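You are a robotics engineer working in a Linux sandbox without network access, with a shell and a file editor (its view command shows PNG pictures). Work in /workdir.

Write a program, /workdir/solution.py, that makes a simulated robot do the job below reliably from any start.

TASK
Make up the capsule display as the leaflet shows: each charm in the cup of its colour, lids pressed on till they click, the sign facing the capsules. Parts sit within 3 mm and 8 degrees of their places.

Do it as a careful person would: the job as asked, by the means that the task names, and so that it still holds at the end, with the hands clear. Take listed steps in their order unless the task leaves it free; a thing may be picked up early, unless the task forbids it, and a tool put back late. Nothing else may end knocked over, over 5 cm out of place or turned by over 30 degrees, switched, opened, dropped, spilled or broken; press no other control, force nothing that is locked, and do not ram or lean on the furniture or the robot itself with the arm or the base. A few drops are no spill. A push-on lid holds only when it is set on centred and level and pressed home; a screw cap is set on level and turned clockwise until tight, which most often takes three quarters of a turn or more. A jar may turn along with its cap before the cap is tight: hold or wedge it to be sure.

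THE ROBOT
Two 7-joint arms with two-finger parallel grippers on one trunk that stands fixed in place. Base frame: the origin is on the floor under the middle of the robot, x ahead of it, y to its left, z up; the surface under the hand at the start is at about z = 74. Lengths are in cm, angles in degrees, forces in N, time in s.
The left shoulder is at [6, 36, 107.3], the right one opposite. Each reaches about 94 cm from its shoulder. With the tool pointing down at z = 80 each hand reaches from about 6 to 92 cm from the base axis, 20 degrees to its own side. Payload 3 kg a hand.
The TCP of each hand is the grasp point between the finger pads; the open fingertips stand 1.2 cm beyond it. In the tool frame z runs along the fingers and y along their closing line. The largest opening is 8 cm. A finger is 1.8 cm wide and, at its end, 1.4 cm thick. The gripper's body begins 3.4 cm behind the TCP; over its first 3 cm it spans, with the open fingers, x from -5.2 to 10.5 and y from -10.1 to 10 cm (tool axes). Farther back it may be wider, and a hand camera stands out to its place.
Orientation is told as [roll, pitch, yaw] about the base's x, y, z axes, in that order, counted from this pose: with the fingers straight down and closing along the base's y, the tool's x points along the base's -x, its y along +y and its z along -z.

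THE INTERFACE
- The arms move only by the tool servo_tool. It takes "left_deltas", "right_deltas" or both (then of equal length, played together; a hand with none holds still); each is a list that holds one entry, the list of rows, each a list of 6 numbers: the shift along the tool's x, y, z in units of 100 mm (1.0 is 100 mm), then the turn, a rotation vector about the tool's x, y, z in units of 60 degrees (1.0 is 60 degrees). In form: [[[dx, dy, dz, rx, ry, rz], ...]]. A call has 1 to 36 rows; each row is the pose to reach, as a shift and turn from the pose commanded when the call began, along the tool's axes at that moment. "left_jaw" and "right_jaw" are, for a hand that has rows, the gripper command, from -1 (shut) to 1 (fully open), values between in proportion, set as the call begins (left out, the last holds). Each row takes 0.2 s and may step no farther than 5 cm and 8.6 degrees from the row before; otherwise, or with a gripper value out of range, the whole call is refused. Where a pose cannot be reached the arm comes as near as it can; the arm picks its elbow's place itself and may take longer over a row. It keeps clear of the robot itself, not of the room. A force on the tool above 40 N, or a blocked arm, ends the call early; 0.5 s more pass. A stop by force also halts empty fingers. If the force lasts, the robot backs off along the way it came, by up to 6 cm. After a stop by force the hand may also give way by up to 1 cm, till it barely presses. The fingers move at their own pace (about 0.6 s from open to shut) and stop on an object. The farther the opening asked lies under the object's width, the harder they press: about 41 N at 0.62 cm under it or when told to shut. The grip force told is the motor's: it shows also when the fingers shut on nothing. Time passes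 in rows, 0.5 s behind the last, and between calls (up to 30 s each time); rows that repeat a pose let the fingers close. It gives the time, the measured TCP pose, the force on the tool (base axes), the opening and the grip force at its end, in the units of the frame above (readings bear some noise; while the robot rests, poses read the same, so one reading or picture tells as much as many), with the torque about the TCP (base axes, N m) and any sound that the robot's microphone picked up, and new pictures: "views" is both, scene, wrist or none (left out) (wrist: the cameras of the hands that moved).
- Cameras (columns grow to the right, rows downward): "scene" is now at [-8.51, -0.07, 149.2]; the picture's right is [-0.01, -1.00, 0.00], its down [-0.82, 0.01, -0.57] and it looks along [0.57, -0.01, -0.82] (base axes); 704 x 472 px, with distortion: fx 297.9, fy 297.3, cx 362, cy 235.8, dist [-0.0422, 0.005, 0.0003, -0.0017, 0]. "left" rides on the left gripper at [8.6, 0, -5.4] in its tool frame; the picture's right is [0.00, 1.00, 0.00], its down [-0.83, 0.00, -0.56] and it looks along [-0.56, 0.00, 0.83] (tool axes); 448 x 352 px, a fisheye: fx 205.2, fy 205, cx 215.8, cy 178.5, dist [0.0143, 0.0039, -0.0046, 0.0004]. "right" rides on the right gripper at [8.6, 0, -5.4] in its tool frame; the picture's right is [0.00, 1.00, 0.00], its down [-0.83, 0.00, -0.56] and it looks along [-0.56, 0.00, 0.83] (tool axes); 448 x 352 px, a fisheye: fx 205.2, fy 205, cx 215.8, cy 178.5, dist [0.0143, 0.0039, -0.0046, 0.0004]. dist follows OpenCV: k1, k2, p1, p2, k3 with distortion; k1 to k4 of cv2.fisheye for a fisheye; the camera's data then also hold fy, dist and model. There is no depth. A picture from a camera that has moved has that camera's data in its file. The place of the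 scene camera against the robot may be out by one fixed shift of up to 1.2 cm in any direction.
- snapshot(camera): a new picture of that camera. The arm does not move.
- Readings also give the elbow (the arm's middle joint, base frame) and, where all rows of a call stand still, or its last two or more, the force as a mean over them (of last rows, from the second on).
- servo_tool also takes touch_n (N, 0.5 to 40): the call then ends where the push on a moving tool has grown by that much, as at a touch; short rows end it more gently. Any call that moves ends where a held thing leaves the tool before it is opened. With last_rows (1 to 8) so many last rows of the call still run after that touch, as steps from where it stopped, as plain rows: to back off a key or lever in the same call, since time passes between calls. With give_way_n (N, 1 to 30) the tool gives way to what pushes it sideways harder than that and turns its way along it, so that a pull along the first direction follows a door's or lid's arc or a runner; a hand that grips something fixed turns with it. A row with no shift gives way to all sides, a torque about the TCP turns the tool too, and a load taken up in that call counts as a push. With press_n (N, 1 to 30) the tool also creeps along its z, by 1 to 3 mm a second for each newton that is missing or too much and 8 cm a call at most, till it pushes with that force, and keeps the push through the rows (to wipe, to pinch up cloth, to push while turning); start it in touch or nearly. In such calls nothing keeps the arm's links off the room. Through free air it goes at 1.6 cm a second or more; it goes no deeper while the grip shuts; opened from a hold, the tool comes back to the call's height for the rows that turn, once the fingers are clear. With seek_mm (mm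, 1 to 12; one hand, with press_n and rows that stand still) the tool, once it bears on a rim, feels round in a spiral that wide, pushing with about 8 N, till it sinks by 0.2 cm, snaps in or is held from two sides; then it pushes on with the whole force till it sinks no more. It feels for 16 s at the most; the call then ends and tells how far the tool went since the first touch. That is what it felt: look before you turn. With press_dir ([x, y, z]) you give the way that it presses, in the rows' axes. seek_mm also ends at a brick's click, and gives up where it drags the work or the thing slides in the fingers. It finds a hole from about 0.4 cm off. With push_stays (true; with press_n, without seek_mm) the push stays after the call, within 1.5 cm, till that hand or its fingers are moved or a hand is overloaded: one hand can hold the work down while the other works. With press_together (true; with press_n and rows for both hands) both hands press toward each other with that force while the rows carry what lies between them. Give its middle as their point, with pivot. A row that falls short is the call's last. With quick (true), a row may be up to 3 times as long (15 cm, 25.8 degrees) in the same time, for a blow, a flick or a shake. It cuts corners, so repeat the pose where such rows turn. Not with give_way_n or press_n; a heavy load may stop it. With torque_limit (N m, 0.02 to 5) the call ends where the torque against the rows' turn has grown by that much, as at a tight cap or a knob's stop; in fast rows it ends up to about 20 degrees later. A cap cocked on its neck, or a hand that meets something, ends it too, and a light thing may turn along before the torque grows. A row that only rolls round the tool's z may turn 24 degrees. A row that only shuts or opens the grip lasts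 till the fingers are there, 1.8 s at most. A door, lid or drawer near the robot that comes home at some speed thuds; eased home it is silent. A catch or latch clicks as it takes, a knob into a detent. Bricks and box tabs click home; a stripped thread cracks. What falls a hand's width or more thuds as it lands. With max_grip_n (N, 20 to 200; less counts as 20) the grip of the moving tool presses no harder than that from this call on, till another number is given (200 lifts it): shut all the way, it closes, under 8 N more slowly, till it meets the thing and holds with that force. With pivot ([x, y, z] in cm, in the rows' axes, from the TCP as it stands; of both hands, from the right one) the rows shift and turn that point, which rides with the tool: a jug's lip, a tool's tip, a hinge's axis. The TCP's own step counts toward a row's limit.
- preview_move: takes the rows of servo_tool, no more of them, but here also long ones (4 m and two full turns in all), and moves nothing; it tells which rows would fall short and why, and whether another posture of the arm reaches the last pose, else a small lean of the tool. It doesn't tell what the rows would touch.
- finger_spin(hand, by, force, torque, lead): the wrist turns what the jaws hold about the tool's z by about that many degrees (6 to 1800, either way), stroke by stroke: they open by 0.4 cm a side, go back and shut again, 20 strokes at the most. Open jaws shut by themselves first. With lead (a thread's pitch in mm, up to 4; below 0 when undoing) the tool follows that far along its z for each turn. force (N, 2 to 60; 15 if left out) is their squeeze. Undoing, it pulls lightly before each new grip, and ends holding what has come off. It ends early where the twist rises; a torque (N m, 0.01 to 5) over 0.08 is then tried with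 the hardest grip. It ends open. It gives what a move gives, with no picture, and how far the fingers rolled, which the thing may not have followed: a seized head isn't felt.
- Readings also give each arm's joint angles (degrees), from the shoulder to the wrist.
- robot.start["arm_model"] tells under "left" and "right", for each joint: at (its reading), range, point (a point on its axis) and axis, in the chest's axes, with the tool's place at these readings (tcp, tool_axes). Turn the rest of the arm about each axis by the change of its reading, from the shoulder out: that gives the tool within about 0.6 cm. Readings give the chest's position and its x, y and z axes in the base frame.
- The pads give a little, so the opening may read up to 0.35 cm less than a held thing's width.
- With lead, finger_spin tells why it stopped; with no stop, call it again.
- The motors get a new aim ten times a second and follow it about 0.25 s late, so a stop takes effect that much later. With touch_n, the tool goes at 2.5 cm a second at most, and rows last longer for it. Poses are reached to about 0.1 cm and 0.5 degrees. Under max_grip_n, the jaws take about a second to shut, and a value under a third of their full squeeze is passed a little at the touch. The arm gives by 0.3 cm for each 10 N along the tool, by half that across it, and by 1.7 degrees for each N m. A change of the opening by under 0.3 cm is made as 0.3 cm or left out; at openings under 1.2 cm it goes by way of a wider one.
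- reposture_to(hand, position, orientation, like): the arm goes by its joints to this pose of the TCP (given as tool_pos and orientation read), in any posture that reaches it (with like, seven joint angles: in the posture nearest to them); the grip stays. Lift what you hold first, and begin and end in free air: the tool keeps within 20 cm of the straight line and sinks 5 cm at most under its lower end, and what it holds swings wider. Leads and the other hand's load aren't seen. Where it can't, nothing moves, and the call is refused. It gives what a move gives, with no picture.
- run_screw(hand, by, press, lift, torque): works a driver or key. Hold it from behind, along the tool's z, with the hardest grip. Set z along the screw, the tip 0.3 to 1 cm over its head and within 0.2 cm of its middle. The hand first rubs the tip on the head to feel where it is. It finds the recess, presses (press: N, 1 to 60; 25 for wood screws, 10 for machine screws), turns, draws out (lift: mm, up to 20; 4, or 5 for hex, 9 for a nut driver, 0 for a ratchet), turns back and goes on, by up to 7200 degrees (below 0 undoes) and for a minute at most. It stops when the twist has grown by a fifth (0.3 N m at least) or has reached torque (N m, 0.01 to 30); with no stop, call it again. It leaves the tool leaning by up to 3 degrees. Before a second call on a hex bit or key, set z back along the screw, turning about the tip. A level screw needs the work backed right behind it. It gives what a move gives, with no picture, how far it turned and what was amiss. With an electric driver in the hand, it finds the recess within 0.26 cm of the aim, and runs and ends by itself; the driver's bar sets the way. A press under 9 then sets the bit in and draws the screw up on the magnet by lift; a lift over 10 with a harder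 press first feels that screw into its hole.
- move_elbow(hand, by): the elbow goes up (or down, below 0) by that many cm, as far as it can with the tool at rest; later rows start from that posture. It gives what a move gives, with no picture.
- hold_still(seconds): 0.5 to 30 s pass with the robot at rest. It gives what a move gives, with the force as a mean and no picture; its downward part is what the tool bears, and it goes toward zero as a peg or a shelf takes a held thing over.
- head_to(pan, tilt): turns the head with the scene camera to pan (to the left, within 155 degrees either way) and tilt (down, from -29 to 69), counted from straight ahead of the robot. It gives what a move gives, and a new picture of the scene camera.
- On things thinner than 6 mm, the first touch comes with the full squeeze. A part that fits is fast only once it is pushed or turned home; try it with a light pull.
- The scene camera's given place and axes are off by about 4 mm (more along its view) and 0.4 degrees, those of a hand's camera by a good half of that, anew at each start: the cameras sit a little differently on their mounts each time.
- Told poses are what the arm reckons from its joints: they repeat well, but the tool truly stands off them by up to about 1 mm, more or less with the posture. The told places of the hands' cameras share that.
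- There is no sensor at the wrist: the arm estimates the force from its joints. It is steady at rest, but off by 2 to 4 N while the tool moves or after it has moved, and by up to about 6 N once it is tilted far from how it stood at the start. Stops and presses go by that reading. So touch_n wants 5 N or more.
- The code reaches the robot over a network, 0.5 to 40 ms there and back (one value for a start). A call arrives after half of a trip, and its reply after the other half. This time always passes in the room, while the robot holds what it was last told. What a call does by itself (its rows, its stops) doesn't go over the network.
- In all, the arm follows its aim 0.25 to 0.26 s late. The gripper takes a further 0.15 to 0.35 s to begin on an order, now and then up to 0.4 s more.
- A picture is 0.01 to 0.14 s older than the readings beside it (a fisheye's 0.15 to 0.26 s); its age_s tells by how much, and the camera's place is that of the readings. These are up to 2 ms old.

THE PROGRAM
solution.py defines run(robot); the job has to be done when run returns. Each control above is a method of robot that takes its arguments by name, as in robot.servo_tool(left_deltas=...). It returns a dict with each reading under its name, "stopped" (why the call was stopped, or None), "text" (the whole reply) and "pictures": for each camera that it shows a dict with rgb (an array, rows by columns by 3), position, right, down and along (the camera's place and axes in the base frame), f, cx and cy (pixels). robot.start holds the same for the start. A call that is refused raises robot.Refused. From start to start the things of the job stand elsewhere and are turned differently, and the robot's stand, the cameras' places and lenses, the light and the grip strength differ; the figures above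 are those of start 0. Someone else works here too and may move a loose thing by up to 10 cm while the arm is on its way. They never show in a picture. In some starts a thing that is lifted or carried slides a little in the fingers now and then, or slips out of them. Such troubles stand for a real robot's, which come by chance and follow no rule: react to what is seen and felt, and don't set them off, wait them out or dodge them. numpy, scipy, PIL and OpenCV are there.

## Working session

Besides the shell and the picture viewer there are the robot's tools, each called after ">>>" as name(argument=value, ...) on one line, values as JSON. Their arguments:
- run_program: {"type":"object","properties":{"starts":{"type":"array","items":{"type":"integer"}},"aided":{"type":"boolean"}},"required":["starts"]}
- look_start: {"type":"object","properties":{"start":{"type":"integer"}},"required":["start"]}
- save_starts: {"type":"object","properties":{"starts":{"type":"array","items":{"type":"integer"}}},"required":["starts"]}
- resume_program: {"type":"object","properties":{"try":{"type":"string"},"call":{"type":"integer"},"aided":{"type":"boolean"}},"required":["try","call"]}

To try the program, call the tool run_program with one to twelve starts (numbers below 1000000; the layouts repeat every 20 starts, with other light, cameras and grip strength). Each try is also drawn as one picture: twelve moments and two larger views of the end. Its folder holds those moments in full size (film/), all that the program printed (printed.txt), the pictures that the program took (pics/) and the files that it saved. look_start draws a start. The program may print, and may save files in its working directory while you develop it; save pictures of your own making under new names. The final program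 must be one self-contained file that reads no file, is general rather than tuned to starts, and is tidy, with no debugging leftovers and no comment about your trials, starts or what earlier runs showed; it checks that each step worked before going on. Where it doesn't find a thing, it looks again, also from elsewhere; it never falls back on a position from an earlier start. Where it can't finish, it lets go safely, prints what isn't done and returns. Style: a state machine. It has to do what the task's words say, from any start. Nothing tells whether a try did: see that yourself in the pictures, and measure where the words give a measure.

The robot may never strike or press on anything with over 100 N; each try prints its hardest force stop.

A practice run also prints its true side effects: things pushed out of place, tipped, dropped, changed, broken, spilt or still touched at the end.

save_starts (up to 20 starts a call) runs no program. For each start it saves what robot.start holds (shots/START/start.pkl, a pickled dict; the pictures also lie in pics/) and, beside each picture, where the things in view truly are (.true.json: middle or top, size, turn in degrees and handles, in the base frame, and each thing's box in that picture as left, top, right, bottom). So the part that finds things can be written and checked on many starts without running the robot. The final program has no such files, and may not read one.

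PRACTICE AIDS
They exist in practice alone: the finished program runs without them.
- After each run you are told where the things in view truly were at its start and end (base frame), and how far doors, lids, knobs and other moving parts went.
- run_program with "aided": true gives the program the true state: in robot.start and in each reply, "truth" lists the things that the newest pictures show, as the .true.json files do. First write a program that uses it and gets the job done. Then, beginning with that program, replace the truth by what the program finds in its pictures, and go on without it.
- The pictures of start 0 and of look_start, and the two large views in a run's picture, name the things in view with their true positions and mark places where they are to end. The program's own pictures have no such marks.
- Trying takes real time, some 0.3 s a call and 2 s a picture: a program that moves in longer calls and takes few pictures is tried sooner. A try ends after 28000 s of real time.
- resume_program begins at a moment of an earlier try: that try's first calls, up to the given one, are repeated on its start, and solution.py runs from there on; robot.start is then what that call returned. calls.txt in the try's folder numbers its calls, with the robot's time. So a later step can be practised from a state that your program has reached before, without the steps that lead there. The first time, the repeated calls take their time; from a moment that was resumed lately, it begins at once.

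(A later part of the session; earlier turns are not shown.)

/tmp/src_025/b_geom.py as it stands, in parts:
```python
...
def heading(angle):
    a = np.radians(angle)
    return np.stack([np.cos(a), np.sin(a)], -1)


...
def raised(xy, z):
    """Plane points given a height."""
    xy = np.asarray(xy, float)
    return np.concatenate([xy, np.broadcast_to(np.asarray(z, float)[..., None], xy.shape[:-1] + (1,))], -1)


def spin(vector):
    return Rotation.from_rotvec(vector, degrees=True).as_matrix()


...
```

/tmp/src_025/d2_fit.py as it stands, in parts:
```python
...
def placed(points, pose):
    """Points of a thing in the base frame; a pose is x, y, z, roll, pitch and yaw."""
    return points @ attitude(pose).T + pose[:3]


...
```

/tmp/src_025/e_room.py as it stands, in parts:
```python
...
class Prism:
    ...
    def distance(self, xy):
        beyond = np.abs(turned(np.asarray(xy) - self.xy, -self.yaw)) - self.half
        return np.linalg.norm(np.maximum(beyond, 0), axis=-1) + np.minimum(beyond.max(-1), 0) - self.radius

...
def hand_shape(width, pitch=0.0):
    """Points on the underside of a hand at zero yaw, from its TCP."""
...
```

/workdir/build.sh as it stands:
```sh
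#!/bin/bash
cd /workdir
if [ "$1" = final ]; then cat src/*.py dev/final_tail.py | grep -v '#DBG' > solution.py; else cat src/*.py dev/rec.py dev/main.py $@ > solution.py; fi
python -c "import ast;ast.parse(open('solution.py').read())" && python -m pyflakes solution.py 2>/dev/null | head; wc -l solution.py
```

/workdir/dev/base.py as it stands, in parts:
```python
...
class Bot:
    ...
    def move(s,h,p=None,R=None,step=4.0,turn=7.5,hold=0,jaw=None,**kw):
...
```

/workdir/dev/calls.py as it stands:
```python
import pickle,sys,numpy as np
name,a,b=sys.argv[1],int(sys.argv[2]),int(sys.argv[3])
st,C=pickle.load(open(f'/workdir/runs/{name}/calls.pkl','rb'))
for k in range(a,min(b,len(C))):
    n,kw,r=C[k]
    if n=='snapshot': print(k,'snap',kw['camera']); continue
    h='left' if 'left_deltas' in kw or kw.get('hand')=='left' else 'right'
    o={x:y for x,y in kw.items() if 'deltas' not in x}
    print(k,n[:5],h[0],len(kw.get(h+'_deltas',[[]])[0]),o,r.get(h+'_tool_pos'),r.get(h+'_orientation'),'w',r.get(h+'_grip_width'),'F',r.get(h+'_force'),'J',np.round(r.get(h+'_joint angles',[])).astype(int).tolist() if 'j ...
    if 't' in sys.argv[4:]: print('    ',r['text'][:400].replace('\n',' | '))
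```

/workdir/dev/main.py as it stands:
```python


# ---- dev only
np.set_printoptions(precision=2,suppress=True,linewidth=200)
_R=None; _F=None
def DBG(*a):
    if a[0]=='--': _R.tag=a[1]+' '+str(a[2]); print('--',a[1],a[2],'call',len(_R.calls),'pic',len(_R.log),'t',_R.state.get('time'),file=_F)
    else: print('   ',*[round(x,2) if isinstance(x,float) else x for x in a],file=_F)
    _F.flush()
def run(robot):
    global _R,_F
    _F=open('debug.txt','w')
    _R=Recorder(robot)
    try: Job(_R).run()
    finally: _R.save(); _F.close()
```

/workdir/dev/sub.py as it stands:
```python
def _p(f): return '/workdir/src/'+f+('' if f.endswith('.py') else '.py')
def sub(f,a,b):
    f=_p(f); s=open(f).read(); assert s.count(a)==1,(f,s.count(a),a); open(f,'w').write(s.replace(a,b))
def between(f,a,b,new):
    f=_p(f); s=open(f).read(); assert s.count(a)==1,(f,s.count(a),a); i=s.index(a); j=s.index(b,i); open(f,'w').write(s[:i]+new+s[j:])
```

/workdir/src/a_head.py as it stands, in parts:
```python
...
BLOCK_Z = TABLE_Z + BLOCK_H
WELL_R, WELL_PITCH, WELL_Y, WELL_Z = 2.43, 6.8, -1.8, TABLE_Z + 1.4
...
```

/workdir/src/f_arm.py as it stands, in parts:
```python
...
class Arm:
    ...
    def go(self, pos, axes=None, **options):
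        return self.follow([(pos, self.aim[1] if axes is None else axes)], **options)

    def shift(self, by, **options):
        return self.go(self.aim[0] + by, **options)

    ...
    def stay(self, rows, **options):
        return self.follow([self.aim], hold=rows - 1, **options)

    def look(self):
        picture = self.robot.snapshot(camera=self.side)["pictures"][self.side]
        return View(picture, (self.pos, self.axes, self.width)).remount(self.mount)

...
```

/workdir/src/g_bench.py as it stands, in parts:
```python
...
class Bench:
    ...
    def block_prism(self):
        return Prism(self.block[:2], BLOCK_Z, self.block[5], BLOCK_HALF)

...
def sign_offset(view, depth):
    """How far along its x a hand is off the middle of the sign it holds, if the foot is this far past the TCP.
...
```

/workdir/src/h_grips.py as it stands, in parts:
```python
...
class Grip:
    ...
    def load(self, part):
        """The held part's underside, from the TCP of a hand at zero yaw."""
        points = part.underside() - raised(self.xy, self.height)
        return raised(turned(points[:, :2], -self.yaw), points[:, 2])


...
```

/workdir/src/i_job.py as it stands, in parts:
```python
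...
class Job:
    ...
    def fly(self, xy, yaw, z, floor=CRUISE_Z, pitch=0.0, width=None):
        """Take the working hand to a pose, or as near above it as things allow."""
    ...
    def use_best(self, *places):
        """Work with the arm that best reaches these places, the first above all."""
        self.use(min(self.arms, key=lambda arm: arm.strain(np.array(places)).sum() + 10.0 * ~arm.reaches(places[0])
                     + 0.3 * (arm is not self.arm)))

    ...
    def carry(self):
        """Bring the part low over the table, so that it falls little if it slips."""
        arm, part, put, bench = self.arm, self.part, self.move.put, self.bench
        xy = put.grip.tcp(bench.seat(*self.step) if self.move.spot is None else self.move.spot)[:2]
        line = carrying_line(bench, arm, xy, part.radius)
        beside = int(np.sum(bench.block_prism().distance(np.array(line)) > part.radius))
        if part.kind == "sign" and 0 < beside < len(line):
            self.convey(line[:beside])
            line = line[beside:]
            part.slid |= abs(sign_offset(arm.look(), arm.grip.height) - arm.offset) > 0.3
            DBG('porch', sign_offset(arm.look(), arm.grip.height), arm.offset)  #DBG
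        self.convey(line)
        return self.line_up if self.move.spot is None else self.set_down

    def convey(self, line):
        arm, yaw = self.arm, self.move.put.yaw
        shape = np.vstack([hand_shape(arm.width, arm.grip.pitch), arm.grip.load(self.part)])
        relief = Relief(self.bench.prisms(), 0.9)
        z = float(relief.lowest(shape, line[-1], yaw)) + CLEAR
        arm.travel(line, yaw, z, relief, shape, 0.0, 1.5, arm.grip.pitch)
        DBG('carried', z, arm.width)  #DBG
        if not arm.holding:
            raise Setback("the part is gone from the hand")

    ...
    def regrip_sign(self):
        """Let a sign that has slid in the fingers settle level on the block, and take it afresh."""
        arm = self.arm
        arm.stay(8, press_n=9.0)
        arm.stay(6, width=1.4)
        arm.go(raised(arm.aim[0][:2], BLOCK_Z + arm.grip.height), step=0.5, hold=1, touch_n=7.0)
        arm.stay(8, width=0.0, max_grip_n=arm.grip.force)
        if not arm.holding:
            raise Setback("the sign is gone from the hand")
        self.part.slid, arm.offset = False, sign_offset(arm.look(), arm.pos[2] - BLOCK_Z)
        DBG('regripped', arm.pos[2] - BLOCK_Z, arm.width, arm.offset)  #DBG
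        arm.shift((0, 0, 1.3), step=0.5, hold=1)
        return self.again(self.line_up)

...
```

>>> run_program(starts=[0,1,3,6,7,9,12,18], aided=true)

```text
start 0: the program ran to its end; ended at 275 s after 179 calls; force stops 0; side effects: none; picture: runs/026_start0/film.png
truly, at the start (base frame, cm): capsule display block middle [53.0, 15.2, 75.2], turned -90.0 degrees; capsule cup middle [31.1, 11.8, 75.3], turned 173.0 degrees; heart charm middle [37.2, -6.4, 74.6], turned 31.0 degrees; capsule cup middle [30.6, 19.3, 75.3], turned 88.0 degrees; star charm middle [43.1, -4.2, 74.6], turned 62.0 degrees; capsule cup middle [43.9, 34.6, 75.3], turned -32.0 degrees; dice charm middle [61.5, 13.3, 74.8], turned -133.0 degrees; capsule cup middle [61.6, 35.0, 75.3], turned 69.0 degrees; bear charm middle [42.5, 12.1, 74.6], turned -138.0 degrees; capsule sign middle [42.9, -17.1, 78.8], turned -65.0 degrees; capsule lid middle [28.5, 2.4, 75.3], turned 81.0 degrees; capsule lid middle [39.3, 6.0, 75.3], turned -5.0 degrees; capsule lid middle [51.1, -6.4, 75.3], turned 112.0 degrees; capsule lid middle [27.7, -20.2, 75.3], turned -53.0 degrees; leaflet middle [76.1, 8.3, 87.3], turned -90.0 degrees; bead cluster keyring middle [89.9, -35.0, 104.3], turned -96.0 degrees
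truly, at the end (base frame, cm): capsule display block middle [53.0, 15.2, 75.2], turned -90.0 degrees; capsule cup middle [31.1, 11.8, 75.3], turned 173.0 degrees; heart charm middle [37.2, -6.4, 74.6], turned 31.0 degrees; capsule cup middle [30.6, 19.3, 75.3], turned 88.0 degrees; star charm middle [43.1, -4.2, 74.6], turned 62.0 degrees; capsule cup middle [43.9, 34.6, 75.3], turned -32.0 degrees; dice charm middle [61.5, 13.3, 74.8], turned -133.0 degrees; capsule cup middle [61.6, 35.0, 75.3], turned 69.0 degrees; bear charm middle [42.5, 12.1, 74.6], turned -138.0 degrees; capsule sign middle [56.8, 15.2, 79.6], turned -90.0 degrees; capsule lid middle [28.5, 2.4, 75.3], turned 81.0 degrees; capsule lid middle [39.3, 6.0, 75.3], turned -5.0 degrees; capsule lid middle [51.1, -6.4, 75.3], turned 112.0 degrees; capsule lid middle [27.7, -20.2, 75.3], turned -53.0 degrees; screw-on key ring middle [39.9, 51.5, 77.0], turned -90.0 degrees; star bead middle [40.0, 56.2, 75.4], turned -90.0 degrees
The display is made up.

start 1: the program ran to its end; ended at 121 s after 54 calls; force stops 0; side effects: none; picture: runs/026_start1/film.png
truly, at the start (base frame, cm): capsule display block middle [48.4, 5.6, 75.2], turned -91.0 degrees; capsule cup middle [36.8, -5.8, 75.3], turned 152.0 degrees; heart charm middle [29.7, -2.0, 74.6], turned 28.0 degrees; capsule cup middle [55.5, 24.4, 75.3], turned 69.0 degrees; star charm middle [36.7, 4.4, 74.6], turned 123.0 degrees; capsule cup middle [38.0, 27.3, 75.3], turned -179.0 degrees; dice charm middle [32.0, -17.4, 74.8], turned -58.0 degrees; capsule cup middle [60.5, 33.5, 75.3], turned 122.0 degrees; bear charm middle [53.6, 36.3, 74.6], turned 177.0 degrees; capsule sign middle [49.8, -22.9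, 78.8], turned -74.0 degrees; capsule lid middle [39.1, -15.4, 75.3], turned -92.0 degrees; capsule lid middle [59.3, -11.7, 75.3], turned -105.0 degrees; capsule lid middle [29.2, -24.9, 75.3], turned 171.0 degrees; capsule lid middle [40.5, -25.9, 75.3], turned 87.0 degrees; bead loop middle [89.9, 29.5, 104.1], turned -86.0 degrees; sign rest middle [49.8, -22.9, 75.1], turned -74.0 degrees
truly, at the end (base frame, cm): capsule display block middle [48.4, 5.5, 75.2], turned -91.0 degrees; capsule cup middle [36.8, -5.8, 75.3], turned 152.0 degrees; heart charm middle [29.7, -2.0, 74.6], turned 28.0 degrees; capsule cup middle [55.5, 24.4, 75.3], turned 69.0 degrees; star charm middle [36.7, 4.4, 74.6], turned 123.0 degrees; capsule cup middle [38.0, 27.3, 75.3], turned -179.0 degrees; dice charm middle [32.0, -17.4, 74.8], turned -58.0 degrees; capsule cup middle [60.5, 33.5, 75.3], turned 122.0 degrees; bear charm middle [53.6, 36.3, 74.6], turned 177.0 degrees; capsule sign middle [52.0, 5.5, 79.6], turned -91.0 degrees; capsule lid middle [39.1, -15.4, 75.3], turned -92.0 degrees; capsule lid middle [59.3, -11.7, 75.3], turned -105.0 degrees; capsule lid middle [29.2, -24.9, 75.3], turned 171.0 degrees; capsule lid middle [40.5, -25.9, 75.3], turned 87.0 degrees; screw-on key ring middle [39.9, 46.5, 77.0], turned -90.0 degrees; star bead middle [40.0, 51.2, 75.4], turned -90.0 degrees
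The display is made up.

start 3: the program ran to its end; ended at 124 s after 54 calls; force stops 0; side effects: none; picture: runs/026_start3/film.png
truly, at the start (base frame, cm): capsule display block middle [69.3, -6.5, 75.2], turned -77.0 degrees; capsule cup middle [48.4, 0.5, 75.3], turned 46.0 degrees; heart charm middle [43.3, 14.0, 74.6], turned 48.0 degrees; capsule cup middle [45.1, 31.4, 75.3], turned -172.0 degrees; star charm middle [50.2, 15.9, 74.6], turned -34.0 degrees; capsule cup middle [56.9, 18.1, 75.3], turned 106.0 degrees; dice charm middle [41.6, -36.7, 74.8], turned 162.0 degrees; capsule cup middle [61.1, 26.2, 75.3], turned 15.0 degrees; bear charm middle [50.1, -20.0, 74.6], turned -167.0 degrees; capsule sign middle [70.7, -30.3, 78.8], turned -74.0 degrees; capsule lid middle [50.0, -25.8, 75.3], turned 16.0 degrees; capsule lid middle [47.3, -35.8, 75.3], turned 163.0 degrees; capsule lid middle [55.4, -13.5, 75.3], turned -76.0 degrees; capsule lid middle [60.3, -31.3, 75.3], turned 41.0 degrees; sign rest middle [70.7, -30.3, 75.1], turned -74.0 degrees; screw-on key ring middle [54.9, 36.5, 77.0], turned -90.0 degrees
truly, at the end (base frame, cm): capsule display block middle [69.3, -6.4, 75.2], turned -77.0 degrees; capsule cup middle [48.4, 0.5, 75.3], turned 46.0 degrees; heart charm middle [43.3, 14.0, 74.6], turned 48.0 degrees; capsule cup middle [45.1, 31.4, 75.3], turned -172.0 degrees; star charm middle [50.2, 15.9, 74.6], turned -34.0 degrees; capsule cup middle [56.9, 18.1, 75.3], turned 106.0 degrees; dice charm middle [41.6, -36.7, 74.8], turned 162.0 degrees; capsule cup middle [61.1, 26.2, 75.3], turned 15.0 degrees; bear charm middle [50.1, -20.0, 74.6], turned -167.0 degrees; capsule sign middle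 [72.9, -5.6, 79.6], turned -77.0 degrees; capsule lid middle [50.0, -25.8, 75.3], turned 16.0 degrees; capsule lid middle [47.3, -35.8, 75.3], turned 163.0 degrees; capsule lid middle [55.4, -13.5, 75.3], turned -76.0 degrees; capsule lid middle [60.3, -31.3, 75.3], turned 41.0 degrees; letter bead middle [54.9, 50.4, 75.6], turned -95.0 degrees; flower bead middle [54.9, 45.8, 75.4], turned -90.0 degrees
The display is made up.

start 6: the program ran to its end; ended at 131 s after 56 calls; force stops 0; side effects: none; picture: runs/026_start6/film.png
truly, at the start (base frame, cm): capsule display block middle [64.0, -10.6, 75.2], turned 100.0 degrees; capsule cup middle [59.5, 22.8, 75.3], turned -8.0 degrees; heart charm middle [49.1, -4.2, 74.6], turned 65.0 degrees; capsule cup middle [48.4, -13.2, 75.3], turned -107.0 degrees; star charm middle [74.5, 8.2, 74.6], turned -37.0 degrees; capsule cup middle [38.8, 5.1, 75.3], turned 124.0 degrees; dice charm middle [52.1, -39.5, 74.8], turned 151.0 degrees; capsule cup middle [37.9, 24.2, 75.3], turned -9.0 degrees; bear charm middle [53.1, 5.6, 74.6], turned 166.0 degrees; capsule sign middle [67.5, -35.4, 78.8], turned -69.0 degrees; capsule lid middle [48.8, -21.3, 75.3], turned 73.0 degrees; capsule lid middle [40.1, -22.4, 75.3], turned -63.0 degrees; capsule lid middle [54.9, -31.3, 75.3], turned -69.0 degrees; capsule lid middle [42.5, -30.8, 75.3], turned -84.0 degrees; sign rest middle [67.5, -35.4, 75.1], turned -69.0 degrees; leaflet middle [84.1, -17.5, 87.3], turned -91.0 degrees
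truly, at the end (base frame, cm): capsule display block middle [64.0, -10.8, 75.2], turned 101.0 degrees; capsule cup middle [59.5, 22.8, 75.3], turned -8.0 degrees; heart charm middle [49.1, -4.2, 74.6], turned 65.0 degrees; capsule cup middle [48.4, -13.2, 75.3], turned -107.0 degrees; star charm middle [74.5, 8.2, 74.6], turned -37.0 degrees; capsule cup middle [38.8, 5.1, 75.3], turned 124.0 degrees; dice charm middle [52.1, -39.5, 74.8], turned 151.0 degrees; capsule cup middle [37.9, 24.2, 75.3], turned -9.0 degrees; bear charm middle [53.1, 5.6, 74.6], turned 166.0 degrees; capsule sign middle [60.2, -11.4, 79.6], turned 100.0 degrees; capsule lid middle [48.8, -21.3, 75.3], turned 73.0 degrees; capsule lid middle [40.1, -22.4, 75.3], turned -63.0 degrees; capsule lid middle [54.9, -31.3, 75.3], turned -69.0 degrees; capsule lid middle [42.5, -30.8, 75.3], turned -84.0 degrees; letter bead middle [49.9, 45.4, 75.6], turned -95.0 degrees; flower bead middle [49.9, 40.8, 75.4], turned -90.0 degrees
The display is made up.

start 7: the program ran to its end; ended at 126 s after 54 calls; force stops 0; side effects: none; picture: runs/026_start7/film.png
truly, at the start (base frame, cm): capsule display block middle [59.5, -9.0, 75.2], turned -90.0 degrees; capsule cup middle [50.1, 11.3, 75.3], turned 88.0 degrees; heart charm middle [42.5, -14.8, 74.6], turned -160.0 degrees; capsule cup middle [69.9, -10.0, 75.3], turned 127.0 degrees; star charm middle [36.5, -24.8, 74.6], turned -72.0 degrees; capsule cup middle [47.4, 20.7, 75.3], turned 180.0 degrees; dice charm middle [55.4, -27.0, 74.8], turned 38.0 degrees; capsule cup middle [56.2, 19.3, 75.3], turned -143.0 degrees; bear charm middle [41.4, 17.8, 74.6], turned -160.0 degrees; capsule sign middle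 [67.0, -38.3, 78.8], turned -103.0 degrees; capsule lid middle [43.8, -22.8, 75.3], turned 16.0 degrees; capsule lid middle [45.9, -0.2, 75.3], turned 77.0 degrees; capsule lid middle [58.1, -35.3, 75.3], turned -33.0 degrees; capsule lid middle [59.2, -43.0, 75.3], turned 0.0 degrees; sign rest middle [67.0, -38.3, 75.1], turned -103.0 degrees; cracked bead middle [61.1, 31.6, 75.6], turned -95.0 degrees
truly, at the end (base frame, cm): capsule display block middle [59.5, -9.4, 75.2], turned -91.0 degrees; capsule cup middle [50.1, 11.3, 75.3], turned 88.0 degrees; heart charm middle [42.5, -14.8, 74.6], turned -160.0 degrees; capsule cup middle [69.9, -10.0, 75.3], turned 127.0 degrees; star charm middle [36.5, -24.8, 74.6], turned -72.0 degrees; capsule cup middle [47.4, 20.7, 75.3], turned 180.0 degrees; dice charm middle [55.4, -27.0, 74.8], turned 38.0 degrees; capsule cup middle [56.2, 19.3, 75.3], turned -143.0 degrees; bear charm middle [41.4, 17.8, 74.6], turned -160.0 degrees; capsule sign middle [63.3, -9.4, 79.6], turned -91.0 degrees; capsule lid middle [43.8, -22.8, 75.3], turned 16.0 degrees; capsule lid middle [45.9, -0.2, 75.3], turned 77.0 degrees; capsule lid middle [58.1, -35.3, 75.3], turned -33.0 degrees; capsule lid middle [59.2, -43.0, 75.3], turned 0.0 degrees; letter bead middle [49.9, 45.4, 75.6], turned -95.0 degrees; flower bead middle [49.9, 40.8, 75.4], turned -90.0 degrees
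The display is made up.

start 9: the program ran to its end; ended at 121 s after 54 calls; force stops 0; side effects: none; picture: runs/026_start9/film.png
truly, at the start (base frame, cm): capsule display block middle [49.5, 6.0, 75.2], turned -90.0 degrees; capsule cup middle [41.3, 34.3, 75.3], turned 167.0 degrees; heart charm middle [27.9, 5.1, 74.6], turned 4.0 degrees; capsule cup middle [36.1, 13.3, 75.3], turned 99.0 degrees; star charm middle [61.5, 8.2, 74.6], turned 176.0 degrees; capsule cup middle [37.9, 21.5, 75.3], turned -94.0 degrees; dice charm middle [28.2, 14.5, 74.8], turned 107.0 degrees; capsule cup middle [45.8, 25.7, 75.3], turned -18.0 degrees; bear charm middle [27.0, 21.7, 74.6], turned 9.0 degrees; capsule sign middle [46.9, -19.2, 78.8], turned -70.0 degrees; capsule lid middle [28.3, -14.1, 75.3], turned -152.0 degrees; capsule lid middle [59.9, -12.5, 75.3], turned -90.0 degrees; capsule lid middle [36.1, 2.8, 75.3], turned -37.0 degrees; capsule lid middle [36.6, -28.1, 75.3], turned 163.0 degrees; cracked bead middle [51.1, 46.6, 75.6], turned -95.0 degrees; bead loop middle [89.9, 38.5, 104.1], turned -91.0 degrees
truly, at the end (base frame, cm): capsule display block middle [49.5, 5.8, 75.2], turned -90.0 degrees; capsule cup middle [41.3, 34.3, 75.3], turned 167.0 degrees; heart charm middle [27.9, 5.1, 74.6], turned 4.0 degrees; capsule cup middle [36.1, 13.3, 75.3], turned 99.0 degrees; star charm middle [61.5, 8.2, 74.6], turned 176.0 degrees; capsule cup middle [37.9, 21.5, 75.3], turned -94.0 degrees; dice charm middle [28.2, 14.5, 74.8], turned 107.0 degrees; capsule cup middle [45.8, 25.7, 75.3], turned -18.0 degrees; bear charm middle [27.0, 21.7, 74.6], turned 9.0 degrees; capsule sign middle [53.3, 5.9, 79.6],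 turned -90.0 degrees; capsule lid middle [28.3, -14.1, 75.3], turned -152.0 degrees; capsule lid middle [59.9, -12.5, 75.3], turned -90.0 degrees; capsule lid middle [36.1, 2.8, 75.3], turned -37.0 degrees; capsule lid middle [36.6, -28.1, 75.3], turned 163.0 degrees; screw-on key ring middle [39.9, 46.5, 77.0], turned -90.0 degrees; star bead middle [40.0, 51.2, 75.4], turned -90.0 degrees
The display is made up.

start 12: the program ran to its end; ended at 157 s after 82 calls; force stops 0; side effects: none; picture: runs/026_start12/film.png
truly, at the start (base frame, cm): capsule display block middle [60.3, -9.1, 75.2], turned -90.0 degrees; capsule cup middle [50.9, 18.2, 75.3], turned -74.0 degrees; heart charm middle [50.8, -21.6, 74.6], turned -102.0 degrees; capsule cup middle [39.4, -0.1, 75.3], turned -29.0 degrees; star charm middle [70.2, -9.6, 74.6], turned 49.0 degrees; capsule cup middle [43.7, 15.8, 75.3], turned 175.0 degrees; dice charm middle [43.9, 6.5, 74.8], turned 50.0 degrees; capsule cup middle [69.6, 18.3, 75.3], turned 164.0 degrees; bear charm middle [49.7, -4.4, 74.6], turned -23.0 degrees; capsule sign middle [57.5, -34.3, 78.8], turned -78.0 degrees; capsule lid middle [41.9, -22.2, 75.3], turned 172.0 degrees; capsule lid middle [44.7, -32.5, 75.3], turned -151.0 degrees; capsule lid middle [43.2, -9.8, 75.3], turned -156.0 degrees; capsule lid middle [78.1, -33.1, 75.3], turned 39.0 degrees; sign rest middle [57.5, -34.3, 75.1], turned -78.0 degrees; leaflet middle [86.1, -2.0, 87.3], turned -85.0 degrees
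truly, at the end (base frame, cm): capsule display block middle [60.3, -9.4, 75.2], turned -90.0 degrees; capsule cup middle [50.9, 18.2, 75.3], turned -74.0 degrees; heart charm middle [50.8, -21.6, 74.6], turned -102.0 degrees; capsule cup middle [39.4, -0.1, 75.3], turned -29.0 degrees; star charm middle [70.2, -9.6, 74.6], turned 49.0 degrees; capsule cup middle [43.7, 15.8, 75.3], turned 175.0 degrees; dice charm middle [43.9, 6.5, 74.8], turned 50.0 degrees; capsule cup middle [69.6, 18.3, 75.3], turned 164.0 degrees; bear charm middle [49.7, -4.4, 74.6], turned -23.0 degrees; capsule sign middle [64.1, -9.3, 79.6], turned -90.0 degrees; capsule lid middle [41.9, -22.2, 75.3], turned 172.0 degrees; capsule lid middle [44.7, -32.5, 75.3], turned -151.0 degrees; capsule lid middle [43.2, -9.8, 75.3], turned -156.0 degrees; capsule lid middle [78.1, -33.1, 75.3], turned 39.0 degrees; letter bead middle [49.9, 45.4, 75.6], turned -95.0 degrees; flower bead middle [49.9, 40.8, 75.4], turned -90.0 degrees
The display is made up.

start 18: the program ran to its end; ended at 126 s after 55 calls; force stops 0; side effects: none; picture: runs/026_start18/film.png
truly, at the start (base frame, cm): capsule display block middle [64.3, -12.7, 75.2], turned -22.0 degrees; capsule cup middle [56.9, 16.1, 75.3], turned -3.0 degrees; heart charm middle [75.4, -26.8, 74.6], turned -159.0 degrees; capsule cup middle [50.4, 32.8, 75.3], turned 73.0 degrees; star charm middle [51.2, 16.1, 74.6], turned -116.0 degrees; capsule cup middle [49.4, 8.3, 75.3], turned 128.0 degrees; dice charm middle [50.5, 1.9, 74.8], turned -111.0 degrees; capsule cup middle [63.7, 5.1, 75.3], turned -131.0 degrees; bear charm middle [69.8, 12.1, 74.6], turned -95.0 degrees; capsule sign middle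 [74.8, -34.6, 78.8], turned -54.0 degrees; capsule lid middle [49.4, -39.3, 75.3], turned -81.0 degrees; capsule lid middle [64.0, -30.2, 75.3], turned 121.0 degrees; capsule lid middle [55.8, -30.2, 75.3], turned -139.0 degrees; capsule lid middle [47.7, -31.4, 75.3], turned -163.0 degrees; screw-on key ring middle [59.9, 31.5, 77.0], turned -90.0 degrees; star bead middle [60.0, 36.2, 75.4], turned -90.0 degrees
truly, at the end (base frame, cm): capsule display block middle [64.2, -12.6, 75.2], turned -22.0 degrees; capsule cup middle [56.9, 16.1, 75.3], turned -3.0 degrees; heart charm middle [75.4, -26.8, 74.6], turned -159.0 degrees; capsule cup middle [50.4, 32.8, 75.3], turned 73.0 degrees; star charm middle [51.2, 16.1, 74.6], turned -116.0 degrees; capsule cup middle [49.4, 8.3, 75.3], turned 128.0 degrees; dice charm middle [50.5, 1.9, 74.8], turned -111.0 degrees; capsule cup middle [63.7, 5.1, 75.3], turned -131.0 degrees; bear charm middle [69.8, 12.1, 74.6], turned -95.0 degrees; capsule sign middle [65.7, -9.1, 79.6], turned -22.0 degrees; capsule lid middle [49.4, -39.3, 75.3], turned -81.0 degrees; capsule lid middle [64.0, -30.2, 75.3], turned 121.0 degrees; capsule lid middle [55.8, -30.2, 75.3], turned -139.0 degrees; capsule lid middle [47.7, -31.4, 75.3], turned -163.0 degrees; letter bead middle [59.9, 45.4, 75.6], turned -95.0 degrees; flower bead middle [59.9, 40.8, 75.4], turned -90.0 degrees
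The display is made up.
```

```bash
cd /workdir; for d in runs/026_*; do echo "== $d"; grep -E "FAULT|porch|probe|regripped|sign down|corner|seek|RAISED|SETBACK|sign in" $d/debug.txt | cut -c1-110 | head -24; done
```

```text
== runs/026_start0
    FAULT 3.05 0.67 -5.33 0.2
    porch -0.72 -0.01
    probe [0.06 0.   3.54] [-0.4, 0.6, 6.3] 0.15 -0.01
    regripped 5.1 0.25 0.7
    SETBACK 1 line_up
    probe [ 0.02 -0.03 -0.5 ] [-0.9, -0.7, 6.9] 0.66 0.7
    regripped 5.19 0.25 0.79
    SETBACK 2 line_up
    probe [ 0.08  0.   -0.4 ] [-3.7, 1.9, 8.7] 0.77 0.79
    regripped 5.12 0.25 0.79
    SETBACK 3 line_up
    probe [ 0.02  0.03 -0.5 ] [-2.6, -0.6, 6.2] 0.82 0.79
    regripped 5.2 0.25 0.84
    SETBACK 4 line_up
    probe [ 0.08  0.01 -0.38] [-2.2, 0.7, 6.9] 0.76 0.84
    regripped 5.12 0.25 0.81
    SETBACK 5 line_up
    probe [ 0.04  0.01 -0.5 ] [-1.6, 2.3, 5.4] 0.83 0.81
    regripped 5.22 0.25 0.91
    SETBACK 6 line_up
    probe [ 0.02 -0.03 -0.38] [-1.2, 0.1, 5.5] 0.91 0.91
    regripped 5.22 0.25 0.96
    SETBACK 7 line_up
    probe [0.07 0.04 0.5 ] [-5.0, 1.9, 6.5] 0.89 0.96
== runs/026_start1
    porch 0.08 -0.02
    probe [ 0.05  0.07 -0.03] [-0.6, 0.5, 6.0] 0.09 -0.02
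    sign down [ 0.04 -0.03  0.01] [-2.1, -4.2, 8.3]
    sign in [-0.01  0.02  0.    3.08  0.    0.  ] 0.99
== runs/026_start12
    FAULT 3.26 -0.66 5.93 0.2
    porch -1.11 0.02
    probe [0.08 0.01 3.23] [-2.8, -0.9, 7.0] -0.42 0.02
    regripped 5.11 0.27 -0.4
    SETBACK 1 line_up
    probe [ 0.04 -0.01 -0.48] [-3.9, -0.7, 6.6] -0.48 -0.4
    regripped 5.25 0.27 -0.44
    SETBACK 2 line_up
    probe [ 0.09  0.02 -0.35] [-3.1, -1.3, 7.6] -0.46 -0.44
    sign down [ 0.09 -0.18 -0.02] [-2.2, -2.0, 8.7]
    sign in [-0.   -0.22  0.   -0.01  0.    0.  ] 0.99
== runs/026_start18
    porch 0.17 0.07
    probe [ 0.05  0.01 -0.03] [0.4, 0.2, 6.9] 0.2 0.07
    sign down [-0.02  0.08  0.  ] [-1.7, -0.7, 8.5]
    sign in [-0.01  0.14  0.    0.98  0.    0.  ] 0.99
== runs/026_start3
    porch 0.0 -0.02
    probe [0.05 0.04 0.  ] [2.2, 0.0, 6.4] 0.07 -0.02
    sign down [0.06 0.08 0.03] [1.3, 1.0, 8.8]
    sign in [-0.    0.05  0.    1.72  0.    0.  ] 0.99
== runs/026_start6
    porch 0.08 -0.06
    probe [0.01 0.03 0.02] [-0.7, 0.7, 6.5] 0.04 -0.06
    sign down [ 0.03 -0.14 -0.  ] [-1.0, -0.6, 8.3]
    sign in [-0.08 -0.05  0.    0.64  0.    0.  ] 0.99
== runs/026_start7
    porch 0.19 0.02
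    probe [ 0.06 -0.   -0.06] [1.8, 0.6, 6.2] 0.12 0.02
    corner [ 0.06 -0.02 -0.02] [1.0, 1.0, 1.0]
    seek [-0.13 -0.09 -1.14] [0.5, 0.9, 1.7] stopped in row 8 (right hand): it sank and bears again, or is hel
    sign down [ 0.11 -0.23  0.05] [-1.7, -0.4, 8.2]
    sign in [-0.04 -0.4   0.    0.24  0.    0.  ] 0.99
== runs/026_start9
    porch 0.11 -0.01
    probe [ 0.03  0.05 -0.05] [0.8, -0.1, 6.0] 0.16 -0.01
    sign down [ 0.05 -0.05 -0.01] [-0.3, -5.9, 10.3]
    sign in [-0.04 -0.09  0.    0.14  0.    0.  ] 0.99
```

```bash
cd /workdir; grep -n -m3 -B1 "regrip_sign" runs/026_start12/debug.txt | grep call; python dev/calls.py 026_start12 43 68 | cut -c1-190; grep -E "probe|regripped|sign down" runs/026_start0/debug.txt | tail -12 | cut -c1-100
```

```text
25:-- regrip_sign ('sign', 'teal') call 47 pic 16 t 105.0
32:-- regrip_sign ('sign', 'teal') call 59 pic 19 t 119.8
43 servo r 1 {} [64.86, -9.03, 86.35] [-0.2, 0.0, 90.6] w 0.2 F [-2.2, -0.5, -0.9] J   
44 servo r 15 {'touch_n': 6.0} [64.91, -9.03, 85.35] [-0.2, 0.1, 90.6] w 0.2 F [-2.6, -0.5, 0.1] J  stopped in row 5 (right hand): the force on the tool changed by as muc 
45 servo r 5 {'press_n': 7.0} [64.91, -8.99, 85.33] [-0.3, 0.2, 90.5] w 0.2 F [-2.8, -0.9, 7.0] J   
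46 snap right
47 servo r 8 {'press_n': 9.0} [64.92, -8.97, 85.31] [-0.4, 0.1, 90.5] w 0.2 F [-2.8, -1.1, 8.7] J   
48 servo r 6 {'right_jaw': -0.65} [64.9, -8.97, 85.32] [-0.4, 0.1, 90.5] w 1.43 F [-2.5, -0.2, -0.1] J   
49 servo r 8 {'touch_n': 7.0} [64.82, -9.02, 81.6] [0.1, 0.1, 90.5] w 1.43 F [-2.5, 0.0, 2.4] J   
50 servo r 8 {'max_grip_n': 60.0, 'right_jaw': -1.0} [64.82, -9.02, 81.61] [0.1, 0.1, 90.5] w 0.27 F [-2.7, 0.3, 2.7] J   
51 snap right
52 servo r 4 {} [64.88, -9.06, 82.88] [0.1, 0.1, 90.5] w 0.27 F [-1.9, 0.1, -0.1] J   
53 snap right
54 servo r 2 {} [64.06, -8.61, 82.67] [0.1, 0.1, 90.5] w 0.27 F [-0.6, -0.3, 1.5] J   
55 servo r 1 {} [64.74, -8.57, 82.67] [0.1, 0.1, 90.5] w 0.27 F [-1.2, 0.5, 2.5] J   
56 servo r 3 {'touch_n': 6.0} [64.75, -8.61, 81.73] [0.1, 0.1, 90.5] w 0.27 F [-2.3, 0.3, 2.3] J   
57 servo r 5 {'press_n': 7.0} [64.79, -8.59, 81.62] [0.1, 0.1, 90.5] w 0.27 F [-3.9, -0.7, 6.6] J   
58 snap right
59 servo r 8 {'press_n': 9.0} [64.82, -8.57, 81.62] [0.0, 0.1, 90.5] w 0.27 F [-3.2, -1.2, 8.1] J   
60 servo r 6 {'right_jaw': -0.65} [64.82, -8.57, 81.63] [0.1, 0.1, 90.5] w 1.36 F [-2.8, -0.4, 2.5] J   
61 servo r 2 {'touch_n': 7.0} [64.82, -8.56, 81.75] [0.1, 0.1, 90.5] w 1.36 F [-2.7, -0.5, 2.4] J   
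62 servo r 8 {'max_grip_n': 60.0, 'right_jaw': -1.0} [64.82, -8.56, 81.75] [0.1, 0.1, 90.5] w 0.27 F [-2.6, -0.5, 2.6] J   
63 snap right
64 servo r 4 {} [64.8, -8.55, 83.04] [0.2, 0.1, 90.5] w 0.27 F [-2.4, -1.5, 0.3] J   
65 snap right
66 servo r 2 {} [64.01, -8.59, 82.87] [0.1, 0.1, 90.5] w 0.27 F [-0.5, -1.9, 2.0] J   
67 servo r 1 {} [64.95, -8.53, 82.86] [0.2, 0.1, 90.5] w 0.27 F [-0.8, -0.7, 0.1] J   
    probe [ 0.04  0.01 -0.5 ] [-1.6, 2.3, 5.4] 0.83 0.81
    regripped 5.22 0.25 0.91
    probe [ 0.02 -0.03 -0.38] [-1.2, 0.1, 5.5] 0.91 0.91
    regripped 5.22 0.25 0.96
    probe [0.07 0.04 0.5 ] [-5.0, 1.9, 6.5] 0.89 0.96
    regripped 5.19 0.25 0.9
    probe [ 0.04 -0.01 -0.43] [-3.5, 1.2, 6.8] 0.87 0.9
    regripped 5.11 0.25 0.94
    probe [ 0.04  0.01 -0.5 ] [-4.0, 0.0, 5.5] 0.94 0.94
    regripped 5.24 0.25 0.96
    probe [ 0.06  0.02 -0.35] [-2.7, 1.0, 7.3] 0.92 0.96
    sign down [0.05 0.06 0.  ] [-2.3, 1.6, 8.7]
```

```bash
cd /workdir/dev; cat > ed.py <<'E'
from sub import *
between('i_job','''        beside = int(np.sum(''','''        shape = np.vstack([hand_shape(arm.width, arm.grip.pitch), arm.grip.load(self.part)])''','''        if part.kind == "sign":   # it may slide in the fingers: look at it once lifted, and again short of the block
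            beside = min(np.sum(bench.block_prism().distance(np.array(line)) > part.radius), len(line) - 1)
            for leg, yaw in [([arm.aim[0][:2]], arm.yaw), (line[:beside], put.yaw)][:2 if beside else 0]:
                self.convey(leg, yaw)
                part.slid |= abs(sign_offset(arm.look(), arm.grip.height) - arm.offset) > 0.35
                DBG('porch', sign_offset(arm.look(), arm.grip.height), arm.offset)  #DBG
            line = line[beside:]
        self.convey(line, put.yaw)
        return self.line_up if self.move.spot is None else self.set_down

    def convey(self, line, yaw):
        arm = self.arm
''')
sub('i_job','''        arm.go(raised(arm.aim[0][:2], BLOCK_Z + arm.grip.height), step=0.5, hold=1, touch_n=7.0)
''','''        for above in (0.6, 0.0):
            arm.go(raised(arm.aim[0][:2], BLOCK_Z + arm.grip.height + above), step=0.5, hold=1, touch_n=7.0)
''')
E
python ed.py; cat > e_slide.py <<'E'


# ---- experiment: the sign slides in the fingers as it is lifted
_RNG=np.random.default_rng()
STEPS=[('sign','teal')]
class Job(Job):
    faults=0
    def convey(self,line,yaw):
        arm=self.arm
        if not self.faults:
            self.faults=1
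            up,dx,lean=_RNG.uniform(0.5,2.8),_RNG.uniform(-1,1),_RNG.uniform(-6,6)
            arm.stay(6,width=1.4); a=arm.aim[1]
            arm.go(arm.aim[0]+(0,0,up)+dx*a[:,0],a@spin([0,lean,0]),step=0.5,turn=2.0,hold=1)
            arm.stay(8,width=0.0)
            arm.go(arm.aim[0]+(0,0,0.07*abs(lean)),a,turn=2.0,hold=1)
            DBG('FAULT',up,dx,lean,arm.width)
        super().convey(line,yaw)
    def finish(self):
        if self.bench.block[0]>68 or self.bench.block[1]>15:
            self.use_best(self.bench.block[:2]); arm=self.arm
            a=placed(np.array([0,-3.0,0]),self.bench.block)[:2]; a=placed(np.array([3.4,WELL_Y,0]),self.bench.block)[:2]
            self.fly(a,self.bench.block[5],84.0,width=0.0); arm.go(raised(a,BLOCK_Z+0.6),step=0.5,touch_n=8.0)
            arm.go(raised(a-4.2*heading(self.bench.block[5]+90),BLOCK_Z+0.6),step=0.4); arm.shift((0,0,9))
        super().finish()
E
cd ..; ./build.sh dev/e_slide.py
```

```text
2028 solution.py
```

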